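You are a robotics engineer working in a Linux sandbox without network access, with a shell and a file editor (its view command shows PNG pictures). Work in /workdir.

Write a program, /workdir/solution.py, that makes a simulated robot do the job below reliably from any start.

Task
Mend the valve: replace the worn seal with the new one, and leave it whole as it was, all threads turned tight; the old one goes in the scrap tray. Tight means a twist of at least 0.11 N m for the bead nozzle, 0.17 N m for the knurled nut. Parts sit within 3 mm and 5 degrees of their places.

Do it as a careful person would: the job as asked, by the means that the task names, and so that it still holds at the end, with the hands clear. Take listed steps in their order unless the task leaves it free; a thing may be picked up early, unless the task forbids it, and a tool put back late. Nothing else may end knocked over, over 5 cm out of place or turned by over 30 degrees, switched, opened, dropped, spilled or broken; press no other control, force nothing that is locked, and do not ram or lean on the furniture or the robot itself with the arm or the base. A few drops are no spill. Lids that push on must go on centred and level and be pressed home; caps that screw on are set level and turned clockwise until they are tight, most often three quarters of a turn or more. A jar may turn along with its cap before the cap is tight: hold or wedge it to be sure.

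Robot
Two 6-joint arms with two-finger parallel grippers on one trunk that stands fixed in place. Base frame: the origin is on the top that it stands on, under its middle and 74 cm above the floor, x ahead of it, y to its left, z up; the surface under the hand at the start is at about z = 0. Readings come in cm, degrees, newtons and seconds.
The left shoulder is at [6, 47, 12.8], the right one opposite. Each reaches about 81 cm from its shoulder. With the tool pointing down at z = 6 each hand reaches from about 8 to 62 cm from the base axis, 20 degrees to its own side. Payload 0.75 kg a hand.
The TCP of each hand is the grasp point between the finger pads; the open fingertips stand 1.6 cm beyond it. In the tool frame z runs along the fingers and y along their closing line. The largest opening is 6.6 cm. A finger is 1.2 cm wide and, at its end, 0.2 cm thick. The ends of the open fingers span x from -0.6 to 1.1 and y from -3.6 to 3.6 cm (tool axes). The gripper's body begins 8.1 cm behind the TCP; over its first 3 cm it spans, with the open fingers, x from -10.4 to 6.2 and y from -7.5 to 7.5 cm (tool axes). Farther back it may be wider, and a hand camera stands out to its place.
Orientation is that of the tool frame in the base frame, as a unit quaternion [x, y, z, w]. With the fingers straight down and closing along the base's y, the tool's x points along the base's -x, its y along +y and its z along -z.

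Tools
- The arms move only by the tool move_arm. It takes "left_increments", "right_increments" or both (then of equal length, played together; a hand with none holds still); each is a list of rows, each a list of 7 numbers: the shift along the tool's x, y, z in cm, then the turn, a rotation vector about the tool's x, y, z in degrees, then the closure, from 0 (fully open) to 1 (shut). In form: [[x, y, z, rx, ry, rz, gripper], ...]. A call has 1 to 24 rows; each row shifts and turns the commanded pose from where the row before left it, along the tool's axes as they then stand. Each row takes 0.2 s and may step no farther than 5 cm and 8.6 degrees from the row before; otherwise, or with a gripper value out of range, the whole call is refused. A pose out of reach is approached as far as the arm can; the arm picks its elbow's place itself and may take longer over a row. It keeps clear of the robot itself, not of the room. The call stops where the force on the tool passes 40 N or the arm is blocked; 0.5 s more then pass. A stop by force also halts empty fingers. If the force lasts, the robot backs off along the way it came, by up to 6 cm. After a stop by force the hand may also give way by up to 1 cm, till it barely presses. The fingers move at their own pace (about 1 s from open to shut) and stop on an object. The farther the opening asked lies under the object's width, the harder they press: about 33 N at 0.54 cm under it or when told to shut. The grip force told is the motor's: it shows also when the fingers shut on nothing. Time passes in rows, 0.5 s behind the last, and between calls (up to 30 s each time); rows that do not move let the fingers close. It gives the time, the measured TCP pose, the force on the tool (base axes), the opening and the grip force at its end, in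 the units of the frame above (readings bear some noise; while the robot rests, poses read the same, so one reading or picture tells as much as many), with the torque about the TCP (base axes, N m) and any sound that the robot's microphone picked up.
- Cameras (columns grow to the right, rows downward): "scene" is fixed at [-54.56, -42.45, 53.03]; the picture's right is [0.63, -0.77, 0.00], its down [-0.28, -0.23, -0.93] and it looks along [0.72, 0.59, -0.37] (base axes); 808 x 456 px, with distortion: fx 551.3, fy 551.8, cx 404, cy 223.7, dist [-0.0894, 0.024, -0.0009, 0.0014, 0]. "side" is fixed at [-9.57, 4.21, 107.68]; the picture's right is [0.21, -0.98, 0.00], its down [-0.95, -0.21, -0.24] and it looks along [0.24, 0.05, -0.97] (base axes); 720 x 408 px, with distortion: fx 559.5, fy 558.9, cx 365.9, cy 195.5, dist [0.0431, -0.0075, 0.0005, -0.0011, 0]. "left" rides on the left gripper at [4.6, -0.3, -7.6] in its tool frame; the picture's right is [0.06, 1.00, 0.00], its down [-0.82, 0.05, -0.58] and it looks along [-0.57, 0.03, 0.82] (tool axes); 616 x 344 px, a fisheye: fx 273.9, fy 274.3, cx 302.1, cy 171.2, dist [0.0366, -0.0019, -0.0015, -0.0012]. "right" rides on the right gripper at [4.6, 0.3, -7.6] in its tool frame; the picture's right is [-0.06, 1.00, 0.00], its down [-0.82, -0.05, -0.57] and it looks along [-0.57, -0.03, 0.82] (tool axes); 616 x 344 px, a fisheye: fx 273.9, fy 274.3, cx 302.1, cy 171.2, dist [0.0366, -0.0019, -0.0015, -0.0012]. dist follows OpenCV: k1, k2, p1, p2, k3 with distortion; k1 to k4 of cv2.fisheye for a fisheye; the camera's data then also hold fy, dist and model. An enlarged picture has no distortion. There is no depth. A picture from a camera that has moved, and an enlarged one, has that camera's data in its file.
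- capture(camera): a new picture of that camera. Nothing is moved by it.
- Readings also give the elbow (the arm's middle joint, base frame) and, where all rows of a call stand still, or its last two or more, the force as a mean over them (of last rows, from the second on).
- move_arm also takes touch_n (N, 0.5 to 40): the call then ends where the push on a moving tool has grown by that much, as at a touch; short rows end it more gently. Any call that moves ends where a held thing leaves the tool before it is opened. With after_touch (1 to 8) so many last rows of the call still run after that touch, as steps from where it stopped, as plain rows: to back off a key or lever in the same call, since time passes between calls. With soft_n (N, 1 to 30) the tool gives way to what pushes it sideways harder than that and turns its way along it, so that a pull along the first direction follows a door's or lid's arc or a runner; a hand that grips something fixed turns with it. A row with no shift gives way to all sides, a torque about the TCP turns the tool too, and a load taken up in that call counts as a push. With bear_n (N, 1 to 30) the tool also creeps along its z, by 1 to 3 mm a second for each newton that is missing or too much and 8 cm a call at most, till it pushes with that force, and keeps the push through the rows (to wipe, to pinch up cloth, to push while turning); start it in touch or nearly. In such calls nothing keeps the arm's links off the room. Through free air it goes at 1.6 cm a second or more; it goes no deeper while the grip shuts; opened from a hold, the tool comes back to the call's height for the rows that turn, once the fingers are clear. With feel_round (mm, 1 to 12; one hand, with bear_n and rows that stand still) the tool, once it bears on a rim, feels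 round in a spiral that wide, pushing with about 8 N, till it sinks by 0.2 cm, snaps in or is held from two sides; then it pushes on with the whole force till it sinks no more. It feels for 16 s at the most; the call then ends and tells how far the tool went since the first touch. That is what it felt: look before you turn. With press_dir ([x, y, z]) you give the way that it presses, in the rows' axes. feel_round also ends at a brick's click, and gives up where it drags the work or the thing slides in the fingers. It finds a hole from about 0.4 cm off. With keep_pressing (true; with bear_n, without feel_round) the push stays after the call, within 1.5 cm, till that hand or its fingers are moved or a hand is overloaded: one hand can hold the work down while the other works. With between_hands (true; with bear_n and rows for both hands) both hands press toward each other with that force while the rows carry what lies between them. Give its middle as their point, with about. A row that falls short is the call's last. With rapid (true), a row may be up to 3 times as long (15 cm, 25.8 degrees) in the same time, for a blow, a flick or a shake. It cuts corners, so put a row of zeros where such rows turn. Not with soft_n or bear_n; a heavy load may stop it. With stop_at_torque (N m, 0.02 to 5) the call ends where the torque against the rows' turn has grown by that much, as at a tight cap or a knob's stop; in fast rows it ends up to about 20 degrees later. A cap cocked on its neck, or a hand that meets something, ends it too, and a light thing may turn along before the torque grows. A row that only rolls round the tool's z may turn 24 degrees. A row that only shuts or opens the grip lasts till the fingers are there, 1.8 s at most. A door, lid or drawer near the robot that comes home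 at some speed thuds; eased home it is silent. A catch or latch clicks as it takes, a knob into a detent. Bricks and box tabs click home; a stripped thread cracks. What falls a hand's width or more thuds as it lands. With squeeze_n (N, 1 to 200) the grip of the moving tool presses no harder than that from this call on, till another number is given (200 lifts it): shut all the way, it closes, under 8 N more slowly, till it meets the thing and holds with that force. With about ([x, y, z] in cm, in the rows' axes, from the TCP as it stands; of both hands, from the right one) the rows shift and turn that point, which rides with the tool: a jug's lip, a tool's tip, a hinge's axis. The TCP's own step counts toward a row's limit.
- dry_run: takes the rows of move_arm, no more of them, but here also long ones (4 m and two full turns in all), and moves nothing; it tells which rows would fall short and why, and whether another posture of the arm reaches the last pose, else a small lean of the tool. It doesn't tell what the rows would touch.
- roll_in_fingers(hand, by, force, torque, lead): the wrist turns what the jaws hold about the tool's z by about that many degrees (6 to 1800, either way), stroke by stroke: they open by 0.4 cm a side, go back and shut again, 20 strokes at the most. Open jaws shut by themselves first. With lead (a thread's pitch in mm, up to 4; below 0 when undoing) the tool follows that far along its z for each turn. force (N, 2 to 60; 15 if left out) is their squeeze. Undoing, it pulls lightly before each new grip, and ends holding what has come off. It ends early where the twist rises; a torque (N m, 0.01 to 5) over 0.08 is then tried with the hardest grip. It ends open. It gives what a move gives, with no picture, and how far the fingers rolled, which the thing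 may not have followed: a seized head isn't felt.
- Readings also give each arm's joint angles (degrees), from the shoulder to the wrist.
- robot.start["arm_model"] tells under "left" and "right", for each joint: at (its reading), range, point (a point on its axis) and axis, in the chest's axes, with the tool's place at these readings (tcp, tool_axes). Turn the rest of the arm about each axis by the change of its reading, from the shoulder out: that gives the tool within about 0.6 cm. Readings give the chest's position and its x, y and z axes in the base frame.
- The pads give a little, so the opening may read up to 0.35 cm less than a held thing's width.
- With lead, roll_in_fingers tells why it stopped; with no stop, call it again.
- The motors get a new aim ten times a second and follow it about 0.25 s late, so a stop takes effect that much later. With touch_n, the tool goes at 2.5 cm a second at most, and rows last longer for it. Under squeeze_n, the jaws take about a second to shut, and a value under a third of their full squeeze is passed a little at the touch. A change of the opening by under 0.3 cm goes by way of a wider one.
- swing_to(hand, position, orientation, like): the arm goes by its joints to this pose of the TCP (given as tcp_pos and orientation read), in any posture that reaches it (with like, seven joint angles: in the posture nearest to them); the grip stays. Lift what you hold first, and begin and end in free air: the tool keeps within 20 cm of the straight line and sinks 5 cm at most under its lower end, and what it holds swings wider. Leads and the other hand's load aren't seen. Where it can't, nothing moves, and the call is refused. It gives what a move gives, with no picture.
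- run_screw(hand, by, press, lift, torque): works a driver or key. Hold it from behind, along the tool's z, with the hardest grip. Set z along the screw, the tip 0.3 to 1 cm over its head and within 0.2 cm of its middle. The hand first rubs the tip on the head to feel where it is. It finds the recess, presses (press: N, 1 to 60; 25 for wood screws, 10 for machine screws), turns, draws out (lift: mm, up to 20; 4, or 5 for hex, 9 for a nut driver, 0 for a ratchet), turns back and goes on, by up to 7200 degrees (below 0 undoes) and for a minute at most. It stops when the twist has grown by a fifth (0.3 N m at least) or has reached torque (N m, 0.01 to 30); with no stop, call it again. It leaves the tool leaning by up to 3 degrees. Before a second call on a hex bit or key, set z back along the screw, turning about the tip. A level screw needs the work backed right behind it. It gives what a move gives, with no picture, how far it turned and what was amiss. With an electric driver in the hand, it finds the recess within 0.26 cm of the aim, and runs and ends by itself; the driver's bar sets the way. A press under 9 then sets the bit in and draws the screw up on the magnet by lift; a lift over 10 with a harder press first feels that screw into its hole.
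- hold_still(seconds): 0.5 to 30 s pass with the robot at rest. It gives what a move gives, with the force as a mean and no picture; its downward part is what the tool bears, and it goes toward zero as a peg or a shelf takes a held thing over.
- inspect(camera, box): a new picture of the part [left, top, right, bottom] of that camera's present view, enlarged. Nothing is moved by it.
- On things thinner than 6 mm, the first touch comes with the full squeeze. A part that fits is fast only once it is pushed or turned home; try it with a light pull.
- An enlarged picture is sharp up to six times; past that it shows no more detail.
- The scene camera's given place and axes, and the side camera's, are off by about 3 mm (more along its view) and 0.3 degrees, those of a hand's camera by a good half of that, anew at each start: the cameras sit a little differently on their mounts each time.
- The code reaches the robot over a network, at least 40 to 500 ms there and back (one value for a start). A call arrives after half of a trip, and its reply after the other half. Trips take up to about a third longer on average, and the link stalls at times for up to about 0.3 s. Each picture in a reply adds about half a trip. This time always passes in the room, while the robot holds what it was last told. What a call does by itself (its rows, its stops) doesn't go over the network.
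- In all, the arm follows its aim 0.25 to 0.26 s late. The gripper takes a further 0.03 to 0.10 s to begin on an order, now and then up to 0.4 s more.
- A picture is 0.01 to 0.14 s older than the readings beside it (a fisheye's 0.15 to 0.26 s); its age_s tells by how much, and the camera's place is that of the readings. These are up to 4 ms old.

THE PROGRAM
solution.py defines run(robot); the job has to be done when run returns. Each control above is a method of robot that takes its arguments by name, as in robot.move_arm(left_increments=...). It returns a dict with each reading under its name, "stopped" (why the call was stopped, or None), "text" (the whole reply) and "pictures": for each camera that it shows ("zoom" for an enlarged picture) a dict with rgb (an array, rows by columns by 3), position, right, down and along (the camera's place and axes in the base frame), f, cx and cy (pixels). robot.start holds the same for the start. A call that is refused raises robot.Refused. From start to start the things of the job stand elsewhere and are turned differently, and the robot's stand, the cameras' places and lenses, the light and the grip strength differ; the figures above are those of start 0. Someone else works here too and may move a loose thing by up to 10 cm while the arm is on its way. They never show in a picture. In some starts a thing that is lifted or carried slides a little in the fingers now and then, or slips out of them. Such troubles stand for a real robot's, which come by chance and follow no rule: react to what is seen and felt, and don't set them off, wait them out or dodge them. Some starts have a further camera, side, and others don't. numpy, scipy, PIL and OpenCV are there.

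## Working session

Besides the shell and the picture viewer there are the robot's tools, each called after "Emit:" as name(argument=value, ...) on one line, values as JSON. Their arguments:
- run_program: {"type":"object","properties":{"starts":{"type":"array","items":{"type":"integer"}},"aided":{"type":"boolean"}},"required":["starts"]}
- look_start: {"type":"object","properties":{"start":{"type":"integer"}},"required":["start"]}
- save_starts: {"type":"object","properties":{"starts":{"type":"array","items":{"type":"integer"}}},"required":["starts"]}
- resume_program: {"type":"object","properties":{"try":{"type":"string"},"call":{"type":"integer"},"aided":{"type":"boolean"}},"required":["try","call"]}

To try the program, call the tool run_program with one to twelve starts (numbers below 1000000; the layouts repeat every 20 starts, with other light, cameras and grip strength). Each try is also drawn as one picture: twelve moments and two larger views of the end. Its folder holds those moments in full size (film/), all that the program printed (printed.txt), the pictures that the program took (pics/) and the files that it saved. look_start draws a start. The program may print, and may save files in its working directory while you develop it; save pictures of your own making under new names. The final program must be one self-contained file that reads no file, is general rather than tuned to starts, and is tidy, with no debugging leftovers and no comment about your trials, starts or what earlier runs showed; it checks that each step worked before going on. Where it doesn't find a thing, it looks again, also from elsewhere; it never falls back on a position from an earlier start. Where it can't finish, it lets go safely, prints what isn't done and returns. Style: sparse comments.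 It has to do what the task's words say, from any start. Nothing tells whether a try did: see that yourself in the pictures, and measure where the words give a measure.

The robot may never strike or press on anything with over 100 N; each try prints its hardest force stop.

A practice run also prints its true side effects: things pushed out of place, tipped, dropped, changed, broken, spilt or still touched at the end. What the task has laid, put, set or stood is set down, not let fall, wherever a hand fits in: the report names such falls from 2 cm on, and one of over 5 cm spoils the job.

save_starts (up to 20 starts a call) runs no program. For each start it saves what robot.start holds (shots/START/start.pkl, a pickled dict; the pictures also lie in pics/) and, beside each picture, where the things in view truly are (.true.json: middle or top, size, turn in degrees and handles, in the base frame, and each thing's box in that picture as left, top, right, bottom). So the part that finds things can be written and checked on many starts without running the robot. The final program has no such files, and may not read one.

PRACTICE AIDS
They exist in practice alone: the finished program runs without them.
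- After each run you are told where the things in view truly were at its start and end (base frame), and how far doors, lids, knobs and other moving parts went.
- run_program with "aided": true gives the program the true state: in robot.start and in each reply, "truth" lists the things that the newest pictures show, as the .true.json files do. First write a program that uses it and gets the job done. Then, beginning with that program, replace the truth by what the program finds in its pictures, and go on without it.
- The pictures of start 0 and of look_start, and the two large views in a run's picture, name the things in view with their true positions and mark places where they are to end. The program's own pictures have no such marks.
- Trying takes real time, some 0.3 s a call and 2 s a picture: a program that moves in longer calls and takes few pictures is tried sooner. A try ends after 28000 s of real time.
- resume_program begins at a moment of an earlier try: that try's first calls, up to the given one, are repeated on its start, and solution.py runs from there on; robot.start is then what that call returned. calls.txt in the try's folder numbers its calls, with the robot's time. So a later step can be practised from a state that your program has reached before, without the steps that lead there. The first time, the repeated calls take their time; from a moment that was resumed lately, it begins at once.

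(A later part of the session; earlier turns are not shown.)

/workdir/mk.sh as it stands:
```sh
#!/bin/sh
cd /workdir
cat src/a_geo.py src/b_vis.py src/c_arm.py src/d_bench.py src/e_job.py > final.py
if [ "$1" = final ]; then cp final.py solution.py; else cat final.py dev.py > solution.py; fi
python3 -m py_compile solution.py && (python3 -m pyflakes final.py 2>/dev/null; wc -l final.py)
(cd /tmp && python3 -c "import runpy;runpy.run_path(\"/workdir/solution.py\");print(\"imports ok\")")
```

```bash
cd /workdir && ./mk.sh final && awk 'length>120' solution.py | wc -l && cp solution.py sol_045.py && cp -r src src_045 && cat src/a_geo.py src/b_vis.py
```

```text
1557 final.py
imports ok
0
"""Replace the worn seal of the valve. Lengths in cm, angles in degrees.

Things are placed in the valve's frame: origin on the table under the needle,
y along the two studs, x away from the robot.
"""
import functools
import itertools

import cv2
import numpy as np
from scipy.optimize import least_squares
from scipy.spatial.transform import Rotation


# ---------------------------------------------------------------- poses

def pose(x=0., y=0., z=0., rx=0., ry=0., rz=0.):
    T = np.eye(4)
    T[:3, :3] = cv2.Rodrigues(np.radians([rx, ry, rz]).astype(float))[0]
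    T[:3, 3] = x, y, z
    return T


def vector(T):
    return np.r_[T[:3, 3], Rotation.from_matrix(T[:3, :3]).as_rotvec(degrees=True)]


def inv(T):
    U = np.eye(4)
    U[:3, :3] = T[:3, :3].T
    U[:3, 3] = -U[:3, :3] @ T[:3, 3]
    return U


def apply(T, P):
    return np.asarray(P, float) @ T[:3, :3].T + T[:3, 3]


def nudged(T, e):
    """T shifted by e[:3] and turned in place by e[3:], along the outer axes."""
    U = pose(*e)
    U[:3, :3] = U[:3, :3] @ T[:3, :3]
    U[:3, 3] += T[:3, 3]
    return U


def raised(T, by):
    return pose(z=by) @ T


def turned(T, by):
    return nudged(T, np.array([0, 0, 0, 0, 0, by]))


def offset(A, B):
    """The nudge that takes B to A."""
    turn = Rotation.from_matrix(A[:3, :3] @ B[:3, :3].T).as_rotvec(degrees=True)
    return np.r_[A[:3, 3] - B[:3, 3], turn]


def down(x, y, z, yaw, lean=0.):
    """Tool pointing down, or leaning so that it points away from its camera."""
    return pose(x, y, z, rz=yaw) @ pose(ry=180 - lean)


def heading(T):
    return np.degrees(np.arctan2(-T[0, 1], T[1, 1]))


def wrap(a):
    return (a + 180) % 360 - 180


def tilt(T):
    return angle(T[:3, 2], (0, 0, 1))


def angle(a, b):
    return np.degrees(np.arccos(np.clip(np.dot(a, b), -1, 1)))


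def grid(*axes):
    return np.array(list(itertools.product(*axes)), float)


def spread(reach, step):
    n = int(round(reach / step))
    return np.array(sorted(np.arange(-n, n + 1) * step, key=abs))


# ---------------------------------------------------------------- shapes

def line(a, b, step):
    d = np.subtract(b, a)
    length = np.linalg.norm(d) + 1e-9
    n = max(1, int(round(length / step)))
    return np.c_[a + np.outer((np.arange(n) + .5) / n, d), np.tile(d / length, (n, 1))]


def circle(x, y, z, r, step):
    a = np.linspace(0, 2 * np.pi, max(16, int(2 * np.pi * r / step)), endpoint=False)
    return np.c_[x + r * np.cos(a), y + r * np.sin(a), z + 0 * a, -np.sin(a), np.cos(a), 0 * a]


class Block:
    """Solid between two rectangles (x0, x1, y0, y1) at the heights z0 and z1."""

    def __init__(self, z0, z1, first, second=None):
        C = self.corners = np.array([(r[i], r[j], z) for r, z in ((first, z0), (second or first, z1))
                                     for i, j in ((0, 2), (1, 2), (1, 3), (0, 3))], float)
        faces = np.array([(0, 1, 2), (4, 5, 6), (0, 1, 4), (1, 2, 5), (2, 3, 6), (3, 0, 7)])
        A = C[faces[:, 0]]
        N = np.cross(C[faces[:, 1]] - A, C[faces[:, 2]] - A)
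        N *= (np.sign(((A - C.mean(0)) * N).sum(1)) / np.linalg.norm(N, axis=1))[:, None]
        self.normals, self.levels = N, (N * A).sum(1)

    def gap(self, P):
        return (P @ self.normals.T - self.levels).max(1)

    def span(self, eye, rays):
        rate = rays @ self.normals.T + 1e-12
        t = (self.levels - self.normals @ eye) / rate
        return np.where(rate < 0, t, -np.inf).max(1), np.where(rate > 0, t, np.inf).min(1)

    def edges(self, eye, step):
        C = self.corners
        return np.vstack([line(C[a], C[b], step) for i in range(4)
                          for a, b in ((i, (i + 1) % 4), (i + 4, (i + 1) % 4 + 4), (i, i + 4))])


class Cone:
    """Solid of revolution with the radius r0 at z0 and r1 at z1."""

    def __init__(self, z0, z1, r0, r1=None, x=0., y=0.):
        self.z0, self.z1, self.r0, self.r1, self.x, self.y = z0, z1, r0, r1 or r0, x, y
        self.slope = (self.r1 - r0) / (z1 - z0)
        self.corners = self.rims(np.inf)[:, :3]

    def rims(self, step):
        return np.vstack([circle(self.x, self.y, z, r, step)
                          for z, r in ((self.z0, self.r0), (self.z1, self.r1))])

    def aside(self, P):
        return np.hypot(P[:, 0] - self.x, P[:, 1] - self.y) - self.r0 - self.slope * (P[:, 2] - self.z0)

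    def gap(self, P):
        return np.maximum(self.aside(P), np.maximum(self.z0 - P[:, 2], P[:, 2] - self.z1))

    def span(self, eye, rays):
        o, r = eye[:2] - (self.x, self.y), self.r0 + self.slope * (eye[2] - self.z0)
        rise = rays[:, 2] + 1e-12
        widen = self.slope * rise
        a = (rays[:, :2] ** 2).sum(1) - widen ** 2 + 1e-12
        b = rays[:, :2] @ o - r * widen
        square = b * b - a * (o @ o - r * r)
        root = np.sqrt(np.maximum(square, 0))
        ends = (self.z0 - eye[2]) / rise, (self.z1 - eye[2]) / rise
        enter = np.where((a > 0) | (widen > 0), (-b - root) / a, -np.inf)
        leave = np.where((a > 0) | (widen < 0), (-b + root) / a, np.inf)
        enter = np.where(square > 0, np.maximum(enter, np.minimum(*ends)), np.inf)
        return enter, np.minimum(leave, np.maximum(*ends))

    def edges(self, eye, step):
        found = [self.rims(step)]
        o = eye[:2] - (self.x, self.y)
        c = (self.r0 + self.slope * (eye[2] - self.z0)) / (np.linalg.norm(o) + 1e-9)
        if abs(c) < 1:
            for a in np.arctan2(o[1], o[0]) + np.array([-1, 1]) * np.arccos(c):
                found.append(line(*[np.array([self.x + r * np.cos(a), self.y + r * np.sin(a), z])
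                                    for z, r in ((self.z0, self.r0), (self.z1, self.r1))], step))
        return np.vstack(found)


class Shape:
    """Solids with holes through them; the extras take room but give no edges to fit."""

    def __init__(self, solids, holes=(), extras=()):
        self.sharp, self.holes, self.solids = solids, holes, [*solids, *extras]
        self.corners = np.vstack([s.corners for s in self.solids])
        self.middle = (self.corners.min(0) + self.corners.max(0)) / 2
        self.heart = np.array([0, 0, min(self.middle[2], 1.6)])
        self.radius = np.linalg.norm(self.corners - self.middle, axis=1).max()
        self.points = np.vstack([self.corners] + [s.edges(np.array([0, 0, 99.]), 1.)[:, :3] for s in self.solids])

    def gap(self, P):
        return np.min([s.gap(P) for s in self.solids], axis=0)

    def edges(self, eye, step):
        return np.vstack([s.edges(eye, step) for s in self.sharp] + [h.rims(step) for h in self.holes])

    def hides(self, eye, P):
        far = np.linalg.norm(P - eye, axis=1)
        rays = (P - eye) / far[:, None]
        behind = np.zeros(len(P), bool)
        for solid in self.solids:
            enter, leave = solid.span(eye, rays)
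            i = np.flatnonzero((enter < leave - .02) & (enter > 0) & (enter < far - .04))
            for hole in self.holes:
                ends = [eye + rays[i] * t[i, None] for t in (enter, np.minimum(leave, far))]
                i = i[np.maximum(hole.aside(ends[0]), hole.aside(ends[1])) > .01]
            behind[i] = True
        return behind


def rect(a, b):
    return -a, a, -b, b


STUD = 4.6
STAND = Shape(
    [Block(0, .97, rect(4.94, 8.44)), Cone(.97, 5.5, 2.73), Block(5.5, 7, rect(2.85, 5.76)),
     Cone(7, 10.6, .25)]
    + [Cone(.97, 1.08, .7, x=x, y=y) for x, y in grid((-3.8, 3.8), (-7.3, 7.3))]
    + [c for y in (-STUD, STUD) for c in (Cone(7, 13.1, .3, y=y), Cone(13.1, 13.25, .3, .19, y=y))],
    extras=[Block(1.8, 4.8, (-4.3, -2.6, -.6, .6)), Cone(10.6, 11, .25, .05)])
SEAL = Shape([Cone(0, .53, 1.3), Cone(.53, 1.855, 1.), Cone(1.855, 2, 1., .91)], [Cone(0, 2, .3)])
SEAT = Shape([Cone(0, .15, .89, 1.), Cone(.15, 2.25, 1.), Cone(2.25, 2.4, 1., .89)], [Cone(0, 2.4, .32)])
NUT = Shape([Cone(0, .77, .72), Cone(.77, 2, 1.235, 1.173)], [Cone(0, 2, .34)])
HOUSING = Shape([Block(0, 3.2, rect(1.975, 5.78))],
                [Cone(.62, 3.2, 1.09)] + [Cone(0, 3.2, .4, y=y) for y in (-STUD, STUD)],
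                [Block(1., 2.6, (-3.6, -1.98, -3.7, -2.1))])
PLATE = Shape([Block(0, 1.8, rect(1.98, 5.79)), Cone(1.8, 3.31, 1.046), Cone(3.31, 3.53, 1.046, .8),
               Cone(3.53, 6.83, .8, .35)], [Cone(0, 1.8, .4, y=y) for y in (-STUD, STUD)])
TRAY = Shape([Block(0, .4, rect(5, 6.5))]
             + [Block(.4, 2.5, r) for r in ((-5, -4.6, -6.5, 6.5), (4.6, 5, -6.5, 6.5),
                                            (-4.6, 4.6, -6.5, -6.1), (-4.6, 4.6, 6.1, 6.5))])
LEAFLET = Shape([Block(0, 26.5, (0, 19.3, -21, 21), (14, 14.4, -21, 21))])
POLE = Shape([Cone(0, 10, 4.6), Block(10, 60, (-3, 2.5, -2.5, 2.5), (-14, -2, -5, 5))])
FOOT = Shape([Cone(0, 2, 10.5), Cone(2, 14, 6.2)])
WRIST = Shape([Block(-12, -8.1, rect(2.7, 7.5)), Block(-15, -8.6, (-10.8, 2.7, -2.7, 2.7)),
               Block(-10, -5.8, (2.7, 6.5, -1.7, 1.7)), Block(-22, -12, rect(3.5, 3.5))])


@functools.lru_cache(None)
def fingers(width):
    w = width / 2
    return Shape([Block(-6, 1.6, (-2.6, 2.5, w + .5, w + 4.3), (-.25, .85, w, w + .25)),
                  Block(-6, 1.6, (-2.6, 2.5, -w - 4.3, -w - .5), (-.25, .85, -w - .25, -w))])


def lowest(shape, T):
    return apply(T, shape.corners)[:, 2].min()


def lying(shape, x, y, z=0., yaw=0., tip=0.):
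    """The pose of a shape tipped by this angle, with its heart over x, y and its lowest point at z."""
    T = pose(x, y, rz=yaw) @ pose(ry=tip) @ pose(*-shape.heart)
    return raised(T, z - lowest(shape, T))


def within(point, things):
    return any(shape.gap(apply(inv(T), [point]))[0] < 0 for shape, T in things)


def hidden(point, eye, things):
    return any(shape.hides(apply(inv(T), eye), apply(inv(T), [point]))[0] for shape, T in things)


def clearance(these, those):
    """The least gap between two lists of (shape, pose)."""
    least = np.inf
    for (a, A), (b, B) in itertools.product(these, those):
        between = inv(B) @ A
        if np.linalg.norm(apply(between, a.middle) - b.middle) - a.radius - b.radius < min(least, 5):
            least = min(least, b.gap(apply(between, a.points)).min(), a.gap(apply(inv(between), b.points)).min())
    return least


# ---------------------------------------------------------------- pictures

def ramp(x, zero, one):
    return np.clip((x - zero) / (one - zero), 0, 1)


# Colours by log red/green, log blue/green and log brightness, each less the table's.
TINTS = {
    'table': lambda r, b, l: ramp(np.hypot(r, b), .11, .06),
    'blue': lambda r, b, l: ramp(b - r, .15, .4),
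    'red': lambda r, b, l: ramp(r, .45, .7),
    'green': lambda r, b, l: ramp(-r - b, .5, .9),
    'teal': lambda r, b, l: ramp(np.hypot(r - .02, b + .13), .1, .05),
    'paper': lambda r, b, l: ramp(l, .15, .35) * ramp(r - b, 0, .08),
    'steel': lambda r, b, l: ramp(r - b, .1, .2) * ramp(r - b, .5, .42) * ramp(l, -.9, -.6),
    'black': lambda r, b, l: ramp(r - b, .1, .2) * ramp(r - b, .5, .42) * ramp(l, .2, 0) * (1 - TINTS['teal'](r, b, l)),
    'brown': lambda r, b, l: ramp(r, .17, .23) * ramp(r, .6, .5) * ramp(r + b, -.17, -.11) * ramp(b, -.15, -.2),
    'brass': lambda r, b, l: ramp(r, .08, .15) * ramp(r + b, -.06, -.14),
}


BENCH = grid(range(8, 45, 2), range(-38, 40, 2), [0])


def camera_pose(picture):
    T = pose(*picture['position'])
    T[:3, :3] = Rotation.from_matrix(np.array([picture[k] for k in ('right', 'down', 'along')]).T).as_matrix()
    return T


class View:
    """A picture with its camera's pose, and the (shape, pose) pairs that hide a part of it."""

    def __init__(self, picture, camera, screens=()):
        self.camera, self.screens = camera, list(screens)
        self.f, self.centre = picture['f'], np.array([picture['cx'], picture['cy']])
        rgb = picture['rgb'].astype(np.float32)
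        if picture.get('dist') is not None:
            K = np.array([[self.f, 0, self.centre[0]], [0, self.f, self.centre[1]], [0, 0, 1]])
            rgb = cv2.undistort(rgb, K, np.array(picture['dist'], float))
        self.size = np.array(rgb.shape[1::-1])
        r, g, b = np.moveaxis(np.log(cv2.GaussianBlur(rgb, (0, 0), 1.) + 4), 2, 0)
        self.colour = np.dstack([r - g, b - g, g])
        self.grey = cv2.GaussianBlur(np.sqrt(rgb + 8), (0, 0), .8)
        self.table = self.ridges = self.tool = self.joints = None

    def correct(self, motion):
        """Move the camera so that what seemed displaced by this motion is in its place."""
        back = inv(motion)
        self.camera, self.tool = back @ self.camera, back @ self.tool
        self.screens = [(shape, back @ T) for shape, T in self.screens]

    def project(self, P):
        Q = apply(inv(self.camera), P)
        return Q[..., :2] / np.maximum(Q[..., 2:], .05) * self.f + self.centre

    def rays(self, uv):
        return np.c_[(uv - self.centre) / self.f, np.ones(len(uv))]

    def onto(self, uv, z):
        rays = self.rays(uv) @ self.camera[:3, :3].T
        return self.camera[:3, 3] + rays * (z - self.camera[2, 3]) / np.minimum(rays[:, 2:], -.05)

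    def inside(self, uv):
        return ((uv > 3) & (uv < self.size - 4)).all(-1)

    def read(self, image, P):
        uv = self.project(P)
        u, v = np.moveaxis(np.clip(np.round(uv), 0, self.size - 1).astype(int), -1, 0)
        return image[v, u], self.inside(uv)

    def open_to(self, P, others=()):
        free = self.inside(self.project(P))
        for shape, T in [*self.screens, *others]:
            U = inv(T)
            free[free] = ~shape.hides(apply(U, self.camera[:3, 3]), apply(U, P[free]))
        return free

    def sample_table(self, P, known=None):
        """Take the table's colour from the points P, most of which lie bare."""
        colours = self.read(self.colour, P[self.open_to(P)])[0]
        if known is None:
            blueness = colours[:, 1] - colours[:, 0]
            self.table = np.median(colours[blueness >= np.median(blueness)], 0)
        else:
            alike = colours[np.linalg.norm(colours[:, :2] - known[:2], axis=1) < .08]
            self.table = np.median(alike, 0) if len(alike) > 10 else known

    def tint(self, name):
        return TINTS[name](*np.moveaxis(self.colour - self.table, 2, 0)).astype(np.float32)

    def mask(self, things, grow=0):
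        image = np.zeros(self.size[::-1], np.uint8)
        for shape, T in things:
            for solid in shape.solids:
                P = apply(T, np.vstack([solid.corners, solid.edges(np.array([0, 0, 99.]), 2.)[:, :3]]))
                P = P[apply(inv(self.camera), P)[:, 2] > .5]
                if len(P) > 2:
                    cv2.fillConvexPoly(image, cv2.convexHull(np.round(self.project(P)).astype(np.int32)), 1)
        return cv2.dilate(image, np.ones((2 * grow + 1,) * 2, np.uint8)) > 0

    def patches(self, tint, known):
        """Masks of the patches of this colour that neither the hand nor the known things account for."""
        coloured, covered = self.tint(tint) > .5, self.mask(self.screens, 2)
        strange = coloured & ~covered
        solids = [(Shape([solid]), T) for shape, T in known for solid in shape.solids]
        for solid in sorted(solids, key=lambda s: -apply(s[1], s[0].corners)[:, 2].max()):
            own = self.mask([solid]) & ~covered
            covered |= own
            if coloured[own].sum() > .3 * own.sum():
                strange &= cv2.dilate(own.astype(np.uint8), np.ones((9, 9), np.uint8)) == 0
        labels = cv2.connectedComponents(cv2.medianBlur(strange.astype(np.uint8), 3))[1]
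        return [labels == label + 1 for label in np.flatnonzero(np.bincount(labels.ravel())[1:] > 20)]

    def outline(self, things, others=()):
        """The visible points of the things' edges, with their directions."""
        found = []
        for shape, T in things:
            eye = apply(inv(T), self.camera[:3, 3])
            E = shape.edges(eye, np.clip(7 * np.linalg.norm(eye - shape.middle) / self.f, .12, 1.))
            found.append(np.c_[apply(T, E[:, :3]), E[:, 3:] @ T[:3, :3].T])
        E = np.vstack(found)
        return E[self.open_to(E[:, :3], [*things, *others])]

    def seek(self, things, pivot, nudges, others=()):
        """Which of these motions about the pivot puts the things' edges on the picture's, and how well."""
        if self.ridges is None:
            gx, gy = (cv2.Sobel(self.grey, cv2.CV_32F, *d) / 8 for d in ((1, 0), (0, 1)))
            full = np.sqrt((gx ** 2 + gy ** 2).sum(2))
            self.ridges = np.array([cv2.GaussianBlur(
                (np.linalg.norm(gx * np.cos(a) + gy * np.sin(a), axis=2) / (full + 1e-3)) ** 8 * full / (full + .3),
                (0, 0), 2.) for a in np.arange(8) * np.pi / 8])
        E = self.outline(things, others)
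        if len(E) < 10:
            return np.eye(4), 0.
        E = E[::len(E) // 300 + 1]
        motions = np.tile(np.eye(4), (len(nudges), 1, 1))
        motions[:, :3, :3] = Rotation.from_rotvec(nudges[:, 3:], degrees=True).as_matrix()
        motions[:, :3, 3] = nudges[:, :3]
        motions = pivot @ motions @ inv(pivot)
        scores = []
        for some in np.array_split(motions, len(motions) // 500 + 1):
            uv, ahead = (self.project(P @ some[:, :3, :3].transpose(0, 2, 1) + some[:, None, :3, 3])
                         for P in (E[:, :3], E[:, :3] + .01 * E[:, 3:]))
            d = ahead - uv
            way = np.round(np.arctan2(d[..., 0], -d[..., 1]) * 8 / np.pi).astype(int) % 8
            u, v = np.moveaxis(np.clip(np.round(uv), 0, self.size - 1).astype(int), -1, 0)
            scores.append((self.ridges[way, v, u] * self.inside(uv)).mean(1))
        scores = np.concatenate(scores)
        return motions[scores.argmax()], scores.max()

    def snap(self, uv, normals, width):
        """How far the nearest edge lies along each normal, and how sure that is."""
        d = np.arange(-np.ceil(2.5 * width + 2), 2.5 * width + 3, .5)
        X = uv[:, None] + normals[:, None] * d[:, None]
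        along = normals[:, None, ::-1] * (-1, 1)
        shade = sum(cv2.remap(self.grey, (X + k * along).astype(np.float32), None, cv2.INTER_LINEAR,
                              borderMode=cv2.BORDER_REPLICATE) for k in (-1.5, 0, 1.5)) / 3
        G = np.linalg.norm(shade[:, 2:] - shade[:, :-2], axis=2)
        before, here, after = G[:, :-2], G[:, 1:-1], G[:, 2:]
        peak = (here > before) & (here >= after) & (here > .12)
        d = d[2:-2] + peak * .25 * (before - after) / np.minimum(before - 2 * here + after, -1e-6)
        weight = peak * here / (here + .5) * np.exp(-.5 * (d / width) ** 2)
        total = weight.sum(1)
        return (weight * d).sum(1) / (total + 1e-9), total / (total + .15)

    def fit(self, things, pivot, play, start=np.eye(4), others=(), widths=(4, 3, 2, 1.5, 1, 1)):
        """The motion that lays the things' edges on the picture's, and the share of them that is found.

        play tells how large the motion may be, along and about the pivot's axes.
        """
        motion = lambda x: pivot @ pose(*x) @ inv(pivot)
        x, stiff = vector(inv(pivot) @ start @ pivot), 1 / np.square(play)
        for width in widths:
            M = motion(x)
            E = self.outline([(shape, M @ T) for shape, T in things], others)
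            if len(E) < 10:
                return M, 0.
            P, ahead = apply(inv(M), E[:, :3]), apply(inv(M), E[:, :3] + .01 * E[:, 3:])
            for _ in range(2):
                uv = self.project(apply(motion(x), P))
                normals = (self.project(apply(motion(x), ahead)) - uv)[:, ::-1] * (-1, 1)
                normals /= np.linalg.norm(normals, axis=1)[:, None] + 1e-12
                miss, sure = self.snap(uv, normals, width)
                J = np.array([((self.project(apply(motion(x + d), P)) - uv) * normals).sum(1) / 1e-3
                              for d in np.eye(6) * 1e-3])
                W = J * sure / (1 + width ** 2)
                x = x + np.linalg.solve(W @ J.T + np.diag(stiff), W @ miss - stiff * x)
        return motion(x), sure.mean()

    def fingertips(self, width):
        """The point midway between the open fingertips in the camera's frame, judged by their gap."""
        P = apply(self.tool, grid(np.arange(0, .7, .1), (-width / 2, width / 2), [1.6]))
        expected = self.project(P)
        seen = expected.copy()
        for reach in (5, 3, 1.5):
            miss = self.snap(seen, np.tile([1., 0], (len(P), 1)), reach)[0]
            seen[:, 0] += np.tile(np.median(miss.reshape(-1, 2), 0), len(P) // 2)
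        gap, gap_seen = ((uv[1::2, 0] - uv[::2, 0]).mean() for uv in (expected, seen))
        return self.rays(seen).mean(0) * apply(inv(self.camera), P)[:, 2].mean() * gap / gap_seen

    def share(self, tint, shape, T, others=()):
        """How much of the area within a shape's visible edges has its colour."""
        uv = np.round(self.project(self.outline([(shape, T)], others)[:, :3])).astype(np.int32)
        area = cv2.fillConvexPoly(np.zeros(self.size[::-1], np.uint8), cv2.convexHull(uv), 1) > 0
        area &= ~self.mask(self.screens)
        return self.tint(tint)[area].mean() if area.sum() > 30 else 0.

    def overlap(self, shape, T, others=()):
        """How well a shape's silhouette matches what stands out from the table there, from 0 to 1."""
        area, seen = self.mask([(shape, T)]), ~self.mask(self.screens)
        rim = self.mask([(shape, T)], int(np.sqrt(area.sum()) / 5)) & ~self.mask(others) & ~area
        filled = 1 - self.tint('table')
        return filled[area & seen].sum() / (filled[rim & seen].sum() + (area & seen).sum() + 1)

    def ring_shades(self, T, radii):
        """Colours along circles about T's z axis."""
        P = np.array([circle(0, 0, 0, 1, .13)[:, :3] * r for r in radii])
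        return cv2.remap(self.grey, self.project(apply(T, P)).astype(np.float32), None, cv2.INTER_LINEAR)

    def agreement(self, tint, P, places):
        """For each (x, y, yaw), how much the points P of a thing standing there have a colour."""
        c, s = np.cos(np.radians(places[:, 2:])), np.sin(np.radians(places[:, 2:]))
        Q = np.stack([places[:, :1] + c * P[:, 0] - s * P[:, 1], places[:, 1:2] + s * P[:, 0] + c * P[:, 1],
                      0 * c + P[:, 2]], -1)
        value, inside = self.read(self.tint(tint), Q)
        return (value * inside).mean(1)


def valve_score(view, places):
    plate = grid((-1.2, 1.2), (-5, -3, -1.8, 1.8, 3, 5), (11, 12))
    body = grid((-2, 0, 2), (-2, 0, 2), (2, 3.5))
    base = grid((-4.2, 4.2), (-6, -3, 3, 6), (1,))
    return (view.agreement('blue', plate, places) * (.15 + view.agreement('red', body, places))
            * (.15 + view.agreement('teal', base, places)))


def leaflet_score(view, places):
    slope = lambda heights, ys: np.array([(z * .53, y, z) for z, y in grid(heights, ys)])
    face = np.vstack([slope((.7, 4, 9, 14, 19, 25), (-20, -14, -7, 0, 7, 14, 20)), slope((.7,), range(-17, 18, 7))])
    around = np.vstack([grid((-.8,), range(-20, 21, 5), (0,)), slope((1, 5, 10, 15), (-22, 22))])
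    return view.agreement('paper', face, places) - .6 * view.agreement('paper', around, places)


def best_place(views, score, places, steps):
    """The (x, y, yaw) that suits the pictures best, refined from a grid of these steps."""
    for scale in (.5, .2, 0):
        scores = sum(score(view, places) for view in views)
        best = places[scores.argmax()]
        places = best + scale * grid(*[spread(3, 1)] * 3) * steps
    return best, scores.max()
```

```bash
cd /workdir && cat src/c_arm.py
```

```text
# ---------------------------------------------------------------- arms

class Trouble(Exception):
    """A step did not work."""


OPEN = 6.6
STIFFNESS = 35  # N for each cm that the aim lies under what the tool bears on
PLAY = np.array([.25, 1., .65, .25, .35, .25])  # how far each joint's aim can reverse before the joint follows
NEAR, WIDE = (150, 10, 450, 200), (60, 0, 556, 250)


class Arm:
    """One arm. Its joints' offsets and its camera's seat are learnt from sightings of the valve."""

    def __init__(self, robot, side):
        self.robot, self.side, self.reply = robot, side, robot.start
        model, chest = robot.start['arm_model'][side], pose(*robot.start['chest position'])
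        chest[:3, :3] = np.transpose(robot.start['chest axes'])
        moving = [i for i, (low, high) in enumerate(model['range']) if high > low]
        self.zero, self.limits, points, axes = (np.array(model[k])[moving] for k in ('at', 'range', 'point', 'axis'))
        self.points = apply(chest, points)
        self.axes = axes @ chest[:3, :3].T / np.linalg.norm(axes, axis=1)[:, None]
        self.tip = pose(*apply(chest, model['tcp']))
        self.tip[:3, :3] = Rotation.from_matrix(chest[:3, :3] @ np.transpose(model['tool_axes'])).as_matrix()
        self.yaw = -90 * np.sign(self.points[0, 1])
        self.frame = self.first_frame = np.eye(4)
        self.learnt, self.sightings, self.tips, self.barred = np.zeros(15), [], [], []
        self.lens = self.table = self.held = self.grasp = None
        self.aim, self.closure = self.reading(), 1 - min(self.get('gripper_width') / OPEN, 1)
        self.idle, self.slack = np.zeros(2), np.zeros(6)

    def get(self, name):
        return self.reply[f'{self.side}_{name}']

    def reading(self):
        T = pose(*self.get('tcp_pos'))
        T[:3, :3] = Rotation.from_quat(self.get('orientation')).as_matrix()
        return T

    # -- kinematics

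    def chain(self, q):
        T, axes, points = np.eye(4), [], []
        for axis, point, turn in zip(self.axes, self.points, q - self.zero):
            axes.append(T[:3, :3] @ axis)
            points.append(apply(T, point))
            joint = pose(0, 0, 0, *(axis * turn))
            joint[:3, 3] = point - joint[:3, :3] @ point
            T = T @ joint
        return T @ self.tip, np.array(axes), np.array(points)

    def place(self, q):
        return self.chain(q)[0]

    def joints(self, T, near=None):
        q = self.zero if near is None else near
        for _ in range(40):
            here, axes, points = self.chain(q)
            miss = offset(T, here)
            if abs(miss).max() < 1e-3:
                break
            J = np.c_[np.radians(np.cross(axes, here[:3, 3] - points)), axes]
            change = np.linalg.solve(J @ J.T + 1e-4 * np.eye(6), J @ miss)
            q = q + change * min(1, 25 / abs(change).max())
        return wrap(q)

    def bend(self, T):
        """How far the elbow is from straight with the tool at T; below zero out of reach."""
        shoulder, elbow, wrist = self.points[[1, 2, 4]]
        stretched = np.linalg.norm(elbow - shoulder) + np.linalg.norm(wrist - elbow)
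        share = np.linalg.norm(apply(self.frame @ T @ inv(self.tip), wrist) - shoulder) / stretched
        return 2 * np.degrees(np.arccos(share)) - max(self.learnt[2], 0) if share < 1 else 100 * (1 - share)

    def reaches(self, T, spare=0):
        """Whether the arm gets to T, with so many degrees to spare in its joints and clear of itself."""
        if self.bend(T) < 17 + spare \
                or any((abs(offset(self.frame @ T, U)) < np.repeat([2.5, 20], 3)).all() for U in self.barred):
            return False
        q = self.joints(self.frame @ T) - self.learnt[:6]
        near = 15.5 + 3.5 * ramp(abs(q[5]), 10, 30) * (T[2, 3] < 8)
        return ((q > self.limits[:, 0] + 3 + spare) & (q < self.limits[:, 1] - 3 - spare)).all() \
            and q[2] < 156 and abs(q[3]) < 80 and q[4] > 20 and np.linalg.norm(T[:2, 3] - self.shoulder()) > near

    def eased(self, T, bend=18):
        """T, leaned away from the shoulder if the arm cannot reach it otherwise."""
        x, y = T[:2, 3] - self.shoulder()
        for lean in np.arange(0, 30, .5):
            U = nudged(T, np.array([0, 0, 0, y, -x, 0]) * lean / np.hypot(x, y))
            if self.bend(U) > bend + min(lean, 6) \
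                    and (tilt(T) > 170 or self.joints(self.frame @ U)[4] < self.limits[4, 1] - bend / 2):
                break
        return U

    def between(self, A, B):
        """Poses from A to B, turning the way that the wrist can."""
        outs = [np.degrees(np.arctan2(*(T[:2, 3] - self.shoulder())[::-1])) for T in (A, B)]
        yaws = [out + wrap(heading(T) - out) for T, out in zip((A, B), outs)]
        A, B = (turned(T, -yaw) for T, yaw in zip((A, B), yaws))
        change, turn = offset(B, A), yaws[1] - yaws[0]
        n = int(max(np.linalg.norm(change[:3]) / 2.4, (np.linalg.norm(change[3:]) + abs(turn)) / 7.5)) + 1
        return [self.eased(turned(nudged(A, change * k), yaws[0] + turn * k)) for k in np.arange(1, n + 1) / n]

    def true(self, reading):
        return inv(self.frame) @ self.place(self.joints(reading) + self.learnt[:6])

    def as_read(self, T):
        return self.place(self.joints(self.frame @ T) - self.learnt[:6])

    def tool(self):
        return self.true(self.reading())

    def shoulder(self):
        return apply(inv(self.frame), self.points[0])[:2]

    def hand(self, T, width=None):
        """The fingers and what they hold."""
        width = self.get('gripper_width') if width is None else width
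        return [(fingers(round(width, 1)), T)] + ([(self.held.shape, T @ self.grasp)] if self.held else [])

    def slant(self):
        """The angle between the fingers and the axis of what they hold."""
        return np.degrees(np.arctan2(self.grasp[2, 0], -self.grasp[2, 2]))

    def holding(self, T, yaw=0.):
        """The tool's pose that holds its part at T, a round one turned by the yaw."""
        return turned(T, 0 if self.held.long else yaw) @ inv(self.grasp)

    def release(self):
        part, self.held = self.held, None
        part.last = self.tool() @ self.grasp
        return part

    # -- camera

    def look(self, box=NEAR):
        self.reply = self.robot.hold_still(seconds=.5)
        picture = self.robot.inspect(camera=self.side, box=list(box))['pictures']['zoom']
        if self.lens is None:
            self.lens = inv(self.reading()) @ camera_pose(picture)
        reading = camera_pose(picture) @ inv(self.lens)
        tool = self.true(reading)
        view = View(picture, tool @ self.lens @ pose(*self.learnt[6:12]), self.hand(tool))
        view.joints, view.tool = self.joints(reading), tool
        view.sample_table(apply(inv(self.frame), BENCH), self.table)
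        if self.table is None:
            self.table = view.table
        return view

    def learn(self, view):
        self.sightings = self.sightings[:4] + self.sightings[4:][-7:] + [(view.joints, view.camera)]
        if not self.held and self.get('gripper_width') > 5:
            self.tips.append(view.fingertips(self.get('gripper_width')))
        frame = lambda x: self.first_frame @ pose(x[12], x[13], rz=x[14])
        doubt, tip = np.repeat([3, .15, .3, .2, .7], [6, 2, 1, 3, 3]), np.median(self.tips, 0)

        def misses(x):
            before, after = inv(frame(x) @ pose(z=11)), self.lens @ pose(*x[6:12])
            return np.concatenate([x / doubt, (apply(after, tip)[1:] - (0, 1.6)) / .04] + [
                vector(before @ self.place(q + x[:6]) @ after @ inv(camera) @ pose(z=11)) / np.repeat([.04, .15], 3)
                for q, camera in self.sightings])

        self.learnt = least_squares(misses, self.learnt, loss='soft_l1', f_scale=2, max_nfev=15).x
        self.frame = frame(self.learnt)

    # -- moves

    def send(self, rows, **options):
        for i in range(0, len(rows), 24):
            some = [[float(x) for x in row] for row in rows[i:i + 24]]
            self.reply = self.robot.move_arm(**{f'{self.side}_increments': some}, **options)
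            q = self.joints(self.aim)
            for row in some:
                self.aim, self.closure = self.aim @ pose(*row[:6]), row[6]
                before, q = q, self.joints(self.aim, q)
                self.slack = np.clip(self.slack + wrap(q - before), -PLAY / 2, PLAY / 2)
            stop, text = self.reply['stopped'] or '', self.reply['text']
            barred = 'would meet the robot' in text
            if barred:
                self.barred.append(self.aim)
            if stop or 'out of reach' in text:
                self.aim = self.reading()
            if self.held and ('left the tool' in stop or self.get('gripper_width') < 1.2):
                raise Trouble(f'the {self.release().name} slipped out of the fingers')
            if stop or barred:
                raise Trouble(f'the {self.side} arm was stopped')

    def through(self, readings, pace=2.5):
        rows, A = [], self.aim
        for B in readings:
            change = offset(B, A)
            n = int(max(np.linalg.norm(change[:3]) / pace, np.linalg.norm(change[3:]) / 8)) + 1
            for _ in range(n):
                ahead = nudged(A, change / n)
                rows.append([*vector(inv(A) @ ahead), self.closure])
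                A = ahead
        self.send(rows)

    def follow(self, poses):
        self.through([raised(self.as_read(T), .5) for T in poses])

    def shift(self, change, pace=2.5):
        here = self.tool()
        there = self.eased(nudged(here, change), 12)
        turns = wrap(self.joints(self.frame @ there) - self.joints(self.frame @ here))
        turns += .8 * (np.sign(turns) * PLAY / 2 - self.slack) * ramp(abs(turns), .05, .25)
        self.through([self.place(self.joints(self.aim) + turns)], pace)

    def settle(self, T, within=.15):
        for _ in range(8):
            miss = offset(self.eased(T), self.tool())
            if abs(miss[:3]).max() > 5 or abs(miss[3:]).max() > 15:
                self.aim = self.reading()
                raise Trouble(f'the {self.side} arm fell short')
            if np.hypot(*miss[:2]) < within and abs(miss[2]) < 2.5 * within and abs(miss[3:]).max() < 5 * within:
                break
            self.shift(.8 * miss)

    def load(self):
        """The upward push on the tool and the torque about the fingers' closing line, since the last tare."""
        return np.array([self.get('force')[2], self.reading()[:3, 1] @ self.get('wrist_torque')]) - self.idle

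    def tare(self):
        self.idle = self.idle + self.load()

    def advance(self, T, step, play):
        """One step up or down toward T that also steers back to within this play of its line."""
        here = self.tool()
        z = np.clip(T[2, 3], here[2, 3] - step, here[2, 3] + step)
        miss, dead = offset(self.eased(raised(T, z - T[2, 3])), here), play * np.array([1, 1, 0, 5, 5, 5])
        self.shift((miss - np.clip(miss, -dead, dead)) * [.5, .5, 1, .5, .5, .5], max(.2, step / 2))

    def lower(self, T, step=1., push=12, torque=np.inf, play=.03):
        """Sink to T and tare on the way's friction; False where something bears harder than this."""
        loads = []
        for _ in range(int((self.tool()[2, 3] - T[2, 3] + 3) / step) + 8):
            if self.tool()[2, 3] - T[2, 3] < .12:
                self.idle = self.idle + max(loads or [0 * self.idle], key=lambda load: load[0])
                return True
            self.advance(raised(T, -.05), step, play)
            loads.append(self.load())
            if loads[-1][0] > (1.5 if abs(loads[-1][1]) > torque else push):
                break
        return False

    def lift(self, T, step=.7, pull=15, play=.12):
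        """Rise to T; False where the tool is held back."""
        self.tare()
        for _ in range(int((T[2, 3] - self.tool()[2, 3] + 3) / step) + 8):
            before = self.tool()[2, 3]
            if T[2, 3] - before < .3:
                return True
            self.advance(raised(T, .3), step, play)
            if self.load()[0] < -pull and self.tool()[2, 3] - before < step / 2:
                break
        return False

    def wiggle(self, shift, turn, push=np.inf):
        """Circle and roll a little, bearing with no more than about this push."""
        a, relief = np.linspace(0, 2 * np.pi, 17), max(self.load()[0] - push, 0) / STIFFNESS
        way = np.c_[shift * np.cos(a), shift * np.sin(a), 0 * a - relief, 0 * a, 0 * a, turn * np.sin(2 * a)]
        self.send([[*row, self.closure] for row in np.diff(np.vstack([0 * way[0], way, 0 * way[0]]), axis=0)])

    def rolling(self, turn, width, wait=0):
        """Rows that set the fingers' opening, wait so many rows, and roll clockwise."""
        closure, n = 1 - width / OPEN, int(np.ceil(abs(turn) / 24))
        return [[0] * 6 + [closure]] * wait + [[0] * 5 + [turn / n, closure]] * n

    def grip(self, width=0., squeeze=200):
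        self.send([[0] * 6 + [1 - width / OPEN]] * (1 if width else 2), squeeze_n=squeeze)

    def twist(self):
        return self.get('wrist_torque')[2]
```

```bash
cd /workdir && cat src/d_bench.py
```

```text
# ---------------------------------------------------------------- the bench

FLOORS = 0, .4, .97, 7, 10.2, 12  # heights on which a loose part can come to rest
LEANING = 12  # a part tipped by more than this from its rests leans on something


class Thing:
    """width, grip: the fingers' gap on it and the TCP's height over its foot.
    home: its pose in the valve. entry: the height at which it meets the valve on the way there.
    rests: the angles by which it may lie tipped."""

    def __init__(self, name, shape, tint=None, width=0., grip=0., home=None, entry=0., rests=()):
        self.name, self.shape, self.tint, self.width, self.grip = name, shape, tint, width, grip
        self.home, self.entry, self.rests = home, entry, (0, *rests)
        self.pose, self.last = home, None
        self.long = shape.radius > 3
        self.opening = width + 1.3

    def middle(self, T):
        return apply(T, self.shape.heart)

    def toppled(self, T):
        """Whether it is the plate lying on its side, to be taken by its nozzle like a round part."""
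        return self.long and tilt(T) > 60

    def on_valve(self):
        if self.pose is None or self.home is None:
            return False
        return self.pose[2, 3] > 5 and np.hypot(*offset(self.pose, self.home)[:2]) < 1.2 \
            and tilt(self.pose) < (25 if self.long else LEANING)

    def seated(self):
        if not self.on_valve():
            return False
        miss = offset(self.pose, self.home)
        return abs(miss[:3]).max() < .3 and tilt(self.pose) < 3 and (abs(miss[5]) < 4 or not self.long)

    def leans(self, T):
        return not self.long and min(abs(tilt(T) - rest) for rest in self.rests) > LEANING

    def attitudes(self, T, tips=None):
        """Every way in which it may lie in the place of T."""
        turns = range(0, 360, 180 if self.long else 30)
        return [lying(self.shape, *self.middle(T)[:2], lowest(self.shape, T), heading(T) + turn, tip)
                for tip in tips or self.rests for turn in (turns if tip % 180 else [0])]

    def lose(self):
        if self.pose is not None:
            self.last, self.pose = self.pose, None


class Bench:
    """Where things are, and how the arms look at them and move among them."""

    def __init__(self, robot):
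        self.robot, self.arm = robot, None
        self.arms = [Arm(robot, 'right'), Arm(robot, 'left')]
        self.nuts = [Thing('knurled nut', NUT, 'black', 2.4, 2.1, pose(0, y, 12), 13.25, (56, 92, 180))
                     for y in (-STUD, STUD)]
        self.plate = Thing('nozzle plate', PLATE, 'blue', 3.97, 2.3, pose(z=10.2), 13.25, (90, 108))
        self.seat = Thing('needle seat', SEAT, 'brass', 1.95, 3.1, pose(z=9), 11, (90, 180))
        self.housing = Thing('valve housing', HOUSING, 'steel', 3.96, 2.4, pose(z=7), 13.25)
        self.worn = Thing('worn seal', SEAL, 'brown', 1.93, 2.65, pose(z=7), 11, (103, 180))
        self.seal = Thing('new seal', SEAL, 'green', 1.93, 2.65, pose(z=7), 11, (103, 180))
        self.seal.pose = None
        self.tray, self.leaflet = Thing('scrap tray', TRAY, 'red'), Thing('leaflet', LEAFLET)
        self.things = [*self.nuts, self.plate, self.seat, self.housing, self.worn, self.seal, self.tray, self.leaflet]
        self.fixtures = [(STAND, pose())]

    def placed(self, *but):
        return self.fixtures + [(t.shape, t.pose) for t in self.things if t.pose is not None and t not in but]

    def valve(self):
        return [(STAND, pose())] + [(t.shape, t.pose) for t in self.things if t.on_valve()]

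    def other(self, arm):
        return self.arms[1 - self.arms.index(arm)]

    # -- seeing

    def fixed_views(self, frame):
        views = []
        for name in ('side', 'scene'):
            if name in self.robot.start['pictures']:
                picture = self.robot.capture(camera=name)['pictures'][name]
                views.append(View(picture, inv(frame) @ camera_pose(picture)))
                views[-1].sample_table(apply(inv(frame), BENCH))
        return views

    def find_valve(self):
        views = self.fixed_views(pose())
        x, y, yaw = best_place(views, valve_score, grid(range(8, 50), range(-30, 31), spread(30, 15)), (1, 1, 10))[0]
        T, fits = pose(x, y, rz=yaw), []
        things = [(shape, T @ U) for shape, U in self.valve()]
        for view in views:
            M = view.seek(things, T, grid(spread(4, .25), spread(4, .25), [0], [0], [0], spread(12, 3)))[0]
            fits.append(view.fit(things, T, [3, 3, .3, .3, .3, 10], M, widths=(2, 1.5, 1, 1)))
        M, quality = max(fits, key=lambda fit: fit[1])
        if quality < .55:
            return False
        frame = pose(*(M @ T)[:2, 3], rz=heading(M @ T))
        for arm in self.arms:
            arm.frame = arm.first_frame = frame
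        self.fixtures[1:] = [(POLE, inv(frame))] + [(FOOT, pose(*arm.shoulder())) for arm in self.arms]
        return True

    def find_leaflet(self, view):
        places = grid(range(2, 40, 2), range(-40, 41, 2), spread(45, 5))
        (x, y, yaw), score = best_place([view, *self.fixed_views(self.arm.frame)], leaflet_score, places, (2, 2, 5))
        if score > .6:
            self.leaflet.pose = pose(x, y, rz=yaw)

    def sight(self, view, doubt=0):
        """Correct the view and the arm by the valve's edges. doubt: degrees that the camera may be off."""
        things, M = self.valve(), np.eye(4)
        if doubt:
            turns = grid([0], [0], spread(1, 1), spread(doubt, .5), spread(doubt, .5), spread(.6 * doubt, 2))
            M = view.seek(things, view.camera, turns)[0]
        M, quality = view.fit(things, pose(z=11), np.repeat([.3, 1], 3) * (1 + doubt), M,
                              widths=(6, 4, 3, 2, 1.5, 1, 1))
        if quality > .55:
            view.correct(M)
            self.arm.learn(view)
        return quality > .55

    def grounded(self, thing, T):
        """T, at rest on whatever lies under it."""
        others, (x, y, z) = self.placed(thing), thing.middle(T)
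        floor = max(f for f in FLOORS if f == 0 or f < z and within([x, y, f - .1], others))
        return raised(T, floor - lowest(thing.shape, T))

    def match(self, view, thing, T, reach):
        """The pose near T that suits the picture (anywhere over T if that is the thing's home), and how well."""
        others, across = self.placed(thing), spread(reach, max(.1, reach / 15))
        if T is thing.home:
            heights, tips = np.arange(0, thing.entry - T[2, 3] + .3, .1), spread(15 * thing.long, 1.5)
            nudges, play = grid([0], [0], heights, tips, [0], [0]), [.12, .12, 1, 3, 1, 1 if thing.long else .1]
        elif thing.leans(T):
            T = view.seek([(thing.shape, T)], pose(), grid(across, across, [0], [0], [0], [0]), others)[0] @ T
            nudges = grid(spread(.1, .1), spread(.1, .1), spread(.4, .4), spread(15, 5), spread(15, 5), [0])
            play = [reach, reach, 1, 15, 15, 15]
        else:
            T, tipped = self.grounded(thing, T), 25 < tilt(T) < 155
            turns = spread(6 * reach, 1.5) if thing.long else spread(10 * tipped, 10)
            nudges = grid(across, across, spread(.5 * thing.long, .5), [0], [0], turns)
            play = [reach, reach, .4, .05, .05, 5 * reach if thing.long or tipped else .05]
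        things, pivot = [(thing.shape, T)], T if T is thing.home else pose(*thing.middle(T))
        M, quality = view.fit(things, pivot, play, view.seek(things, pivot, nudges, others)[0], others)
        return M @ T, quality

    def plausible(self, view, thing, T):
        """Whether a thing could lie loose at T, and be seen there."""
        others = self.placed(thing)
        if not (thing.long or view.open_to(thing.middle(T)[None] + (0, 0, .5), others)[0]):
            return False
        if thing.leans(T):
            return abs(clearance([(thing.shape, T)], others)) < .5
        return abs(T[2, 3] - self.grounded(thing, T)[2, 3]) < 1.3 \
            and (thing.long or clearance([(thing.shape, raised(T, .5))], others) > -.5)

    def matches(self, view, thing, poses, reach):
        """Score, quality and pose of each good match near these poses."""
        others = self.placed(thing)
        for start in poses:
            T, quality = self.match(view, thing, start, reach)
            if quality > (.62 if thing.leans(T) else .52) \
                    and view.share(thing.tint, thing.shape, T, others) > (.15 if quality > .72 else .3) \
                    and (start is thing.home or self.plausible(view, thing, T)):
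                yield (quality - .45) * np.sqrt(len(view.outline([(thing.shape, T)], others))) \
                    + 5 * view.overlap(thing.shape, T, others), quality, T

    def spot(self, view, thing, poses, reach=1.):
        """Look for a thing near any of these poses, else leaning on something there, and note where it is."""
        best = lambda matches: max(matches, key=lambda match: match[0], default=(0, 0, None))
        score, quality, found = best(self.matches(view, thing, poses, reach))
        place = raised(thing.home, thing.entry - 1 - thing.home[2, 3]) if poses[0] is thing.home else poses[0]
        if quality < .68 and not thing.long and clearance([(thing.shape, place)], self.placed(thing)) < 2:
            leaning = self.matches(view, thing, thing.attitudes(place, (25, 70, 125, 155)), reach)
            found = best([(score + 1, quality, found), *(m for m in leaning if thing.leans(m[2]))])[2]
        thing.lose()
        if found is not None and thing is self.seat and (len(poses) > 1 or tilt(found) > 25):
            found = self.right_way_round(view, found)
        thing.pose = found
        return found is not None

    def right_way_round(self, view, T):
        """The seat's pose T, or T end for end: only at its foot has the bore a lead-in."""
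        ends = T, T @ pose(z=2 * SEAT.middle[2], rx=180)
        expected = min(ends, key=lambda U: angle(U[:3, 2], self.seat.last[:3, 2]))
        foot_near, foot_far = sorted(ends, key=lambda U: apply(inv(U), view.camera[:3, 3])[2])
        eye = apply(inv(foot_near), view.camera[:3, 3])
        if -eye[2] * view.f / (eye @ eye) < 16:
            return expected
        bore, mouth, face = view.ring_shades(foot_near, (.27, .36, .48))
        contrast = lambda ring: np.linalg.norm(ring - face, axis=1).mean()
        return foot_near if contrast(mouth) > (.4 if expected is foot_near else .53) * contrast(bore) else foot_far

    def hints(self, view, thing):
        """Poses at which the thing would stand in a patch of its colour, the likeliest first."""
        others, hints = self.placed(thing), []
        rise, yaw_before = 1.4 * thing.shape.heart[2], 0 if thing.last is None else heading(thing.last)
        for patch, floor in itertools.product(view.patches(thing.tint, others), FLOORS):
            uv = np.argwhere(patch)[:, ::-1]
            P = view.onto(uv[::len(uv) // 200 + 1], floor + rise)
            (x, y), _, yaw = cv2.minAreaRect(P[:, :2].astype(np.float32))
            if (abs(apply(self.arm.frame, [x, y, 0])[:2] - (30, 0)) > (35, 58)).any() \
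                    or within([x, y, floor + .1], others) or floor and not within([x, y, floor - .1], others):
                continue
            for turn in (wrap(2 * yaw) / 2, wrap(2 * yaw + 180) / 2) if thing.long else (yaw_before,):
                T = pose(x, y, floor, rz=turn)
                area = view.mask([(thing.shape, T)])
                hints.append(((area & patch).sum() / (area | patch).sum(), T))
        return [T for overlap, T in sorted(hints, key=lambda hint: -hint[0]) if overlap > .15]

    def measure(self, view):
        """Find how the held part sits in the fingers."""
        arm, others = self.arm, self.valve()
        things, view.screens = view.screens[1:], view.screens[:1]
        pivot = view.tool @ pose(.3, 0, .8)
        play = [1, .15, 1, .7, 10, .7 if arm.held.long else .1]
        slides = grid(spread(1.2, .1), [0], spread(1.5, .1), [0], spread(20, 4), [0])
        kept, slid = (view.fit(things, pivot, play, start, others)
                      for start in (np.eye(4), view.seek(things, pivot, slides, others)[0]))
        M, quality = slid if slid[1] > kept[1] + .07 else kept
        if quality > .45:
            arm.grasp = inv(view.tool) @ M @ things[0][1]
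        view.screens = arm.hand(view.tool)
        return quality > .45

    # -- moving

    def room(self, arm, T, width=None):
        return clearance(arm.hand(T, width) + [(WRIST, T)], self.placed())

    def way(self, start, goal):
        """Legs of poses across from over the start to over the goal, as low and straight as there is room."""
        arm = self.arm
        needed = min(1.5, self.room(arm, start) - .1, self.room(arm, arm.eased(goal)) - .1)
        middle, (low, high) = (start[:2, 3] + goal[:2, 3]) / 2, sorted((start[2, 3], goal[2, 3]))
        for via in sorted(grid(spread(12, 6), spread(12, 6)), key=np.linalg.norm):
            for z in np.arange(low, max(high, 26) + 1.5, 1.5):
                A, B = (raised(T, max(z - T[2, 3], 0)) for T in (start, goal))
                stops = [A, pose(*middle + via, z) @ pose(*-B[:3, 3]) @ B, B] if via.any() else [A, B]
                legs = [arm.between(a, b) for a, b in zip(stops, stops[1:])]
                if all(self.room(arm, T) > needed for leg in legs for T in leg[::-1]) \
                        and all(arm.reaches(T) for leg in legs for T in leg[::-3]):
                    return A, legs, B
        raise Trouble(f'the {arm.side} arm has no free way')

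    def travel(self, goal, within=.3):
        """Go up as far as needed, across, and down to the goal."""
        arm, start = self.arm, self.arm.tool()
        A, legs, B = self.way(start, goal)
        if A[2, 3] > start[2, 3]:
            arm.follow(arm.between(start, raised(A, .6)))
            arm.settle(raised(A, .3), .4)
        for leg in legs:
            arm.follow(leg)
        if B[2, 3] > goal[2, 3]:
            arm.settle(B, .4)
            arm.follow(arm.between(B, goal))
        arm.settle(goal, within)

    def rest(self, arm):
        self.arm = arm
        self.travel(inv(arm.frame) @ down(28, -44 * np.sign(arm.yaw), 30, 0), 1.)

    def use(self, arm):
        """Make this the working arm, with the other out of its way."""
        if arm is not self.arm:
            self.rest(self.other(arm))
            self.arm = arm
        if len(arm.sightings) < 4:
            self.calibrate()

    def look_at(self, target, height, turn=0, box=NEAR):
        """A view of the target from this height over it, or from higher and farther back if need be."""
        arm, yaw = self.arm, self.arm.yaw + turn * np.sign(self.arm.yaw)
        away, places = arm.shoulder() - target[:2], []
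        swerve = wrap(np.degrees(np.arctan2(*-away[::-1])) - yaw)
        for rise, back in grid(range(0, 16, 5), spread(28, 2)):
            x, y = target[:2] + back * away / np.linalg.norm(away)
            T = down(x, y, target[2] + height + rise, yaw + np.clip(swerve, -4 * abs(back), 4 * abs(back)))
            T = T @ pose(.3 * (height + rise) - 1)
            blind = not within(target, self.placed()) and hidden(target, apply(T, [4.6, 0, -7.6]), self.placed())
            places.append((rise + abs(back) + 20 * blind, T))
        for _, T in sorted(places, key=lambda place: place[0]):
            if arm.reaches(T, 8) and self.room(arm, T) > 3:
                self.travel(T, 1.)
                return arm.look(box)
        return None

    def calibrate(self):
        arm = self.arm
        arm.grip(OPEN)
        for height, turn in ((19, -90), (14, -40), (13, 45), (12, 0), (16, 0), (16, -60), (15, 20)):
            view = self.look_at(np.array([0, 0, 10.]), height, turn)
            if view and self.sight(view, 4 if arm.sightings else 10) and self.leaflet.pose is None:
                self.find_leaflet(arm.look(WIDE))
            if len(arm.sightings) >= 4:
                return
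        raise Trouble(f'the {arm.side} hand does not see the valve')

    def whereabouts(self, thing):
        """Where to look for a thing, and with the hand turned how far."""
        last = [] if thing.last is None else [np.r_[thing.last[:2, 3], 1]]
        yield from itertools.product(last, [0])
        for view in self.fixed_views(self.arm.frame):
            yield from ((thing.middle(T), 0) for T in self.hints(view, thing)[:2])
        yield from itertools.product(last, (-90, 90))
        for x, y in ((18, -25), (35, -25), (15, 0), (42, 0), (35, 25), (18, 25)):
            yield apply(inv(self.arm.frame), [x, y, 1]), 0

    def face(self, target):
        """Change to the other arm, if the working one is empty and cannot well get over the target."""
        above = down(*target[:2], 12, 0)
        if not self.arm.held and self.arm.bend(above) < 32:
            self.use(max(self.arms, key=lambda arm: arm.bend(above)))

    def search(self, thing):
        """Find a loose thing, wherever and however it lies."""
        for target, turn in self.whereabouts(thing):
            self.face(target)
            wide = self.look_at(target, 15, turn, WIDE)
            for T in self.hints(wide, thing)[:3] if wide else ():
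                self.face(T[:3, 3])
                close = self.look_at(thing.middle(T), 10, turn, WIDE if thing is self.tray else NEAR)
                if close and self.spot(close, thing, thing.attitudes(T), 1.5):
                    return
        raise Trouble(f'the {thing.name} is nowhere to be seen')
```

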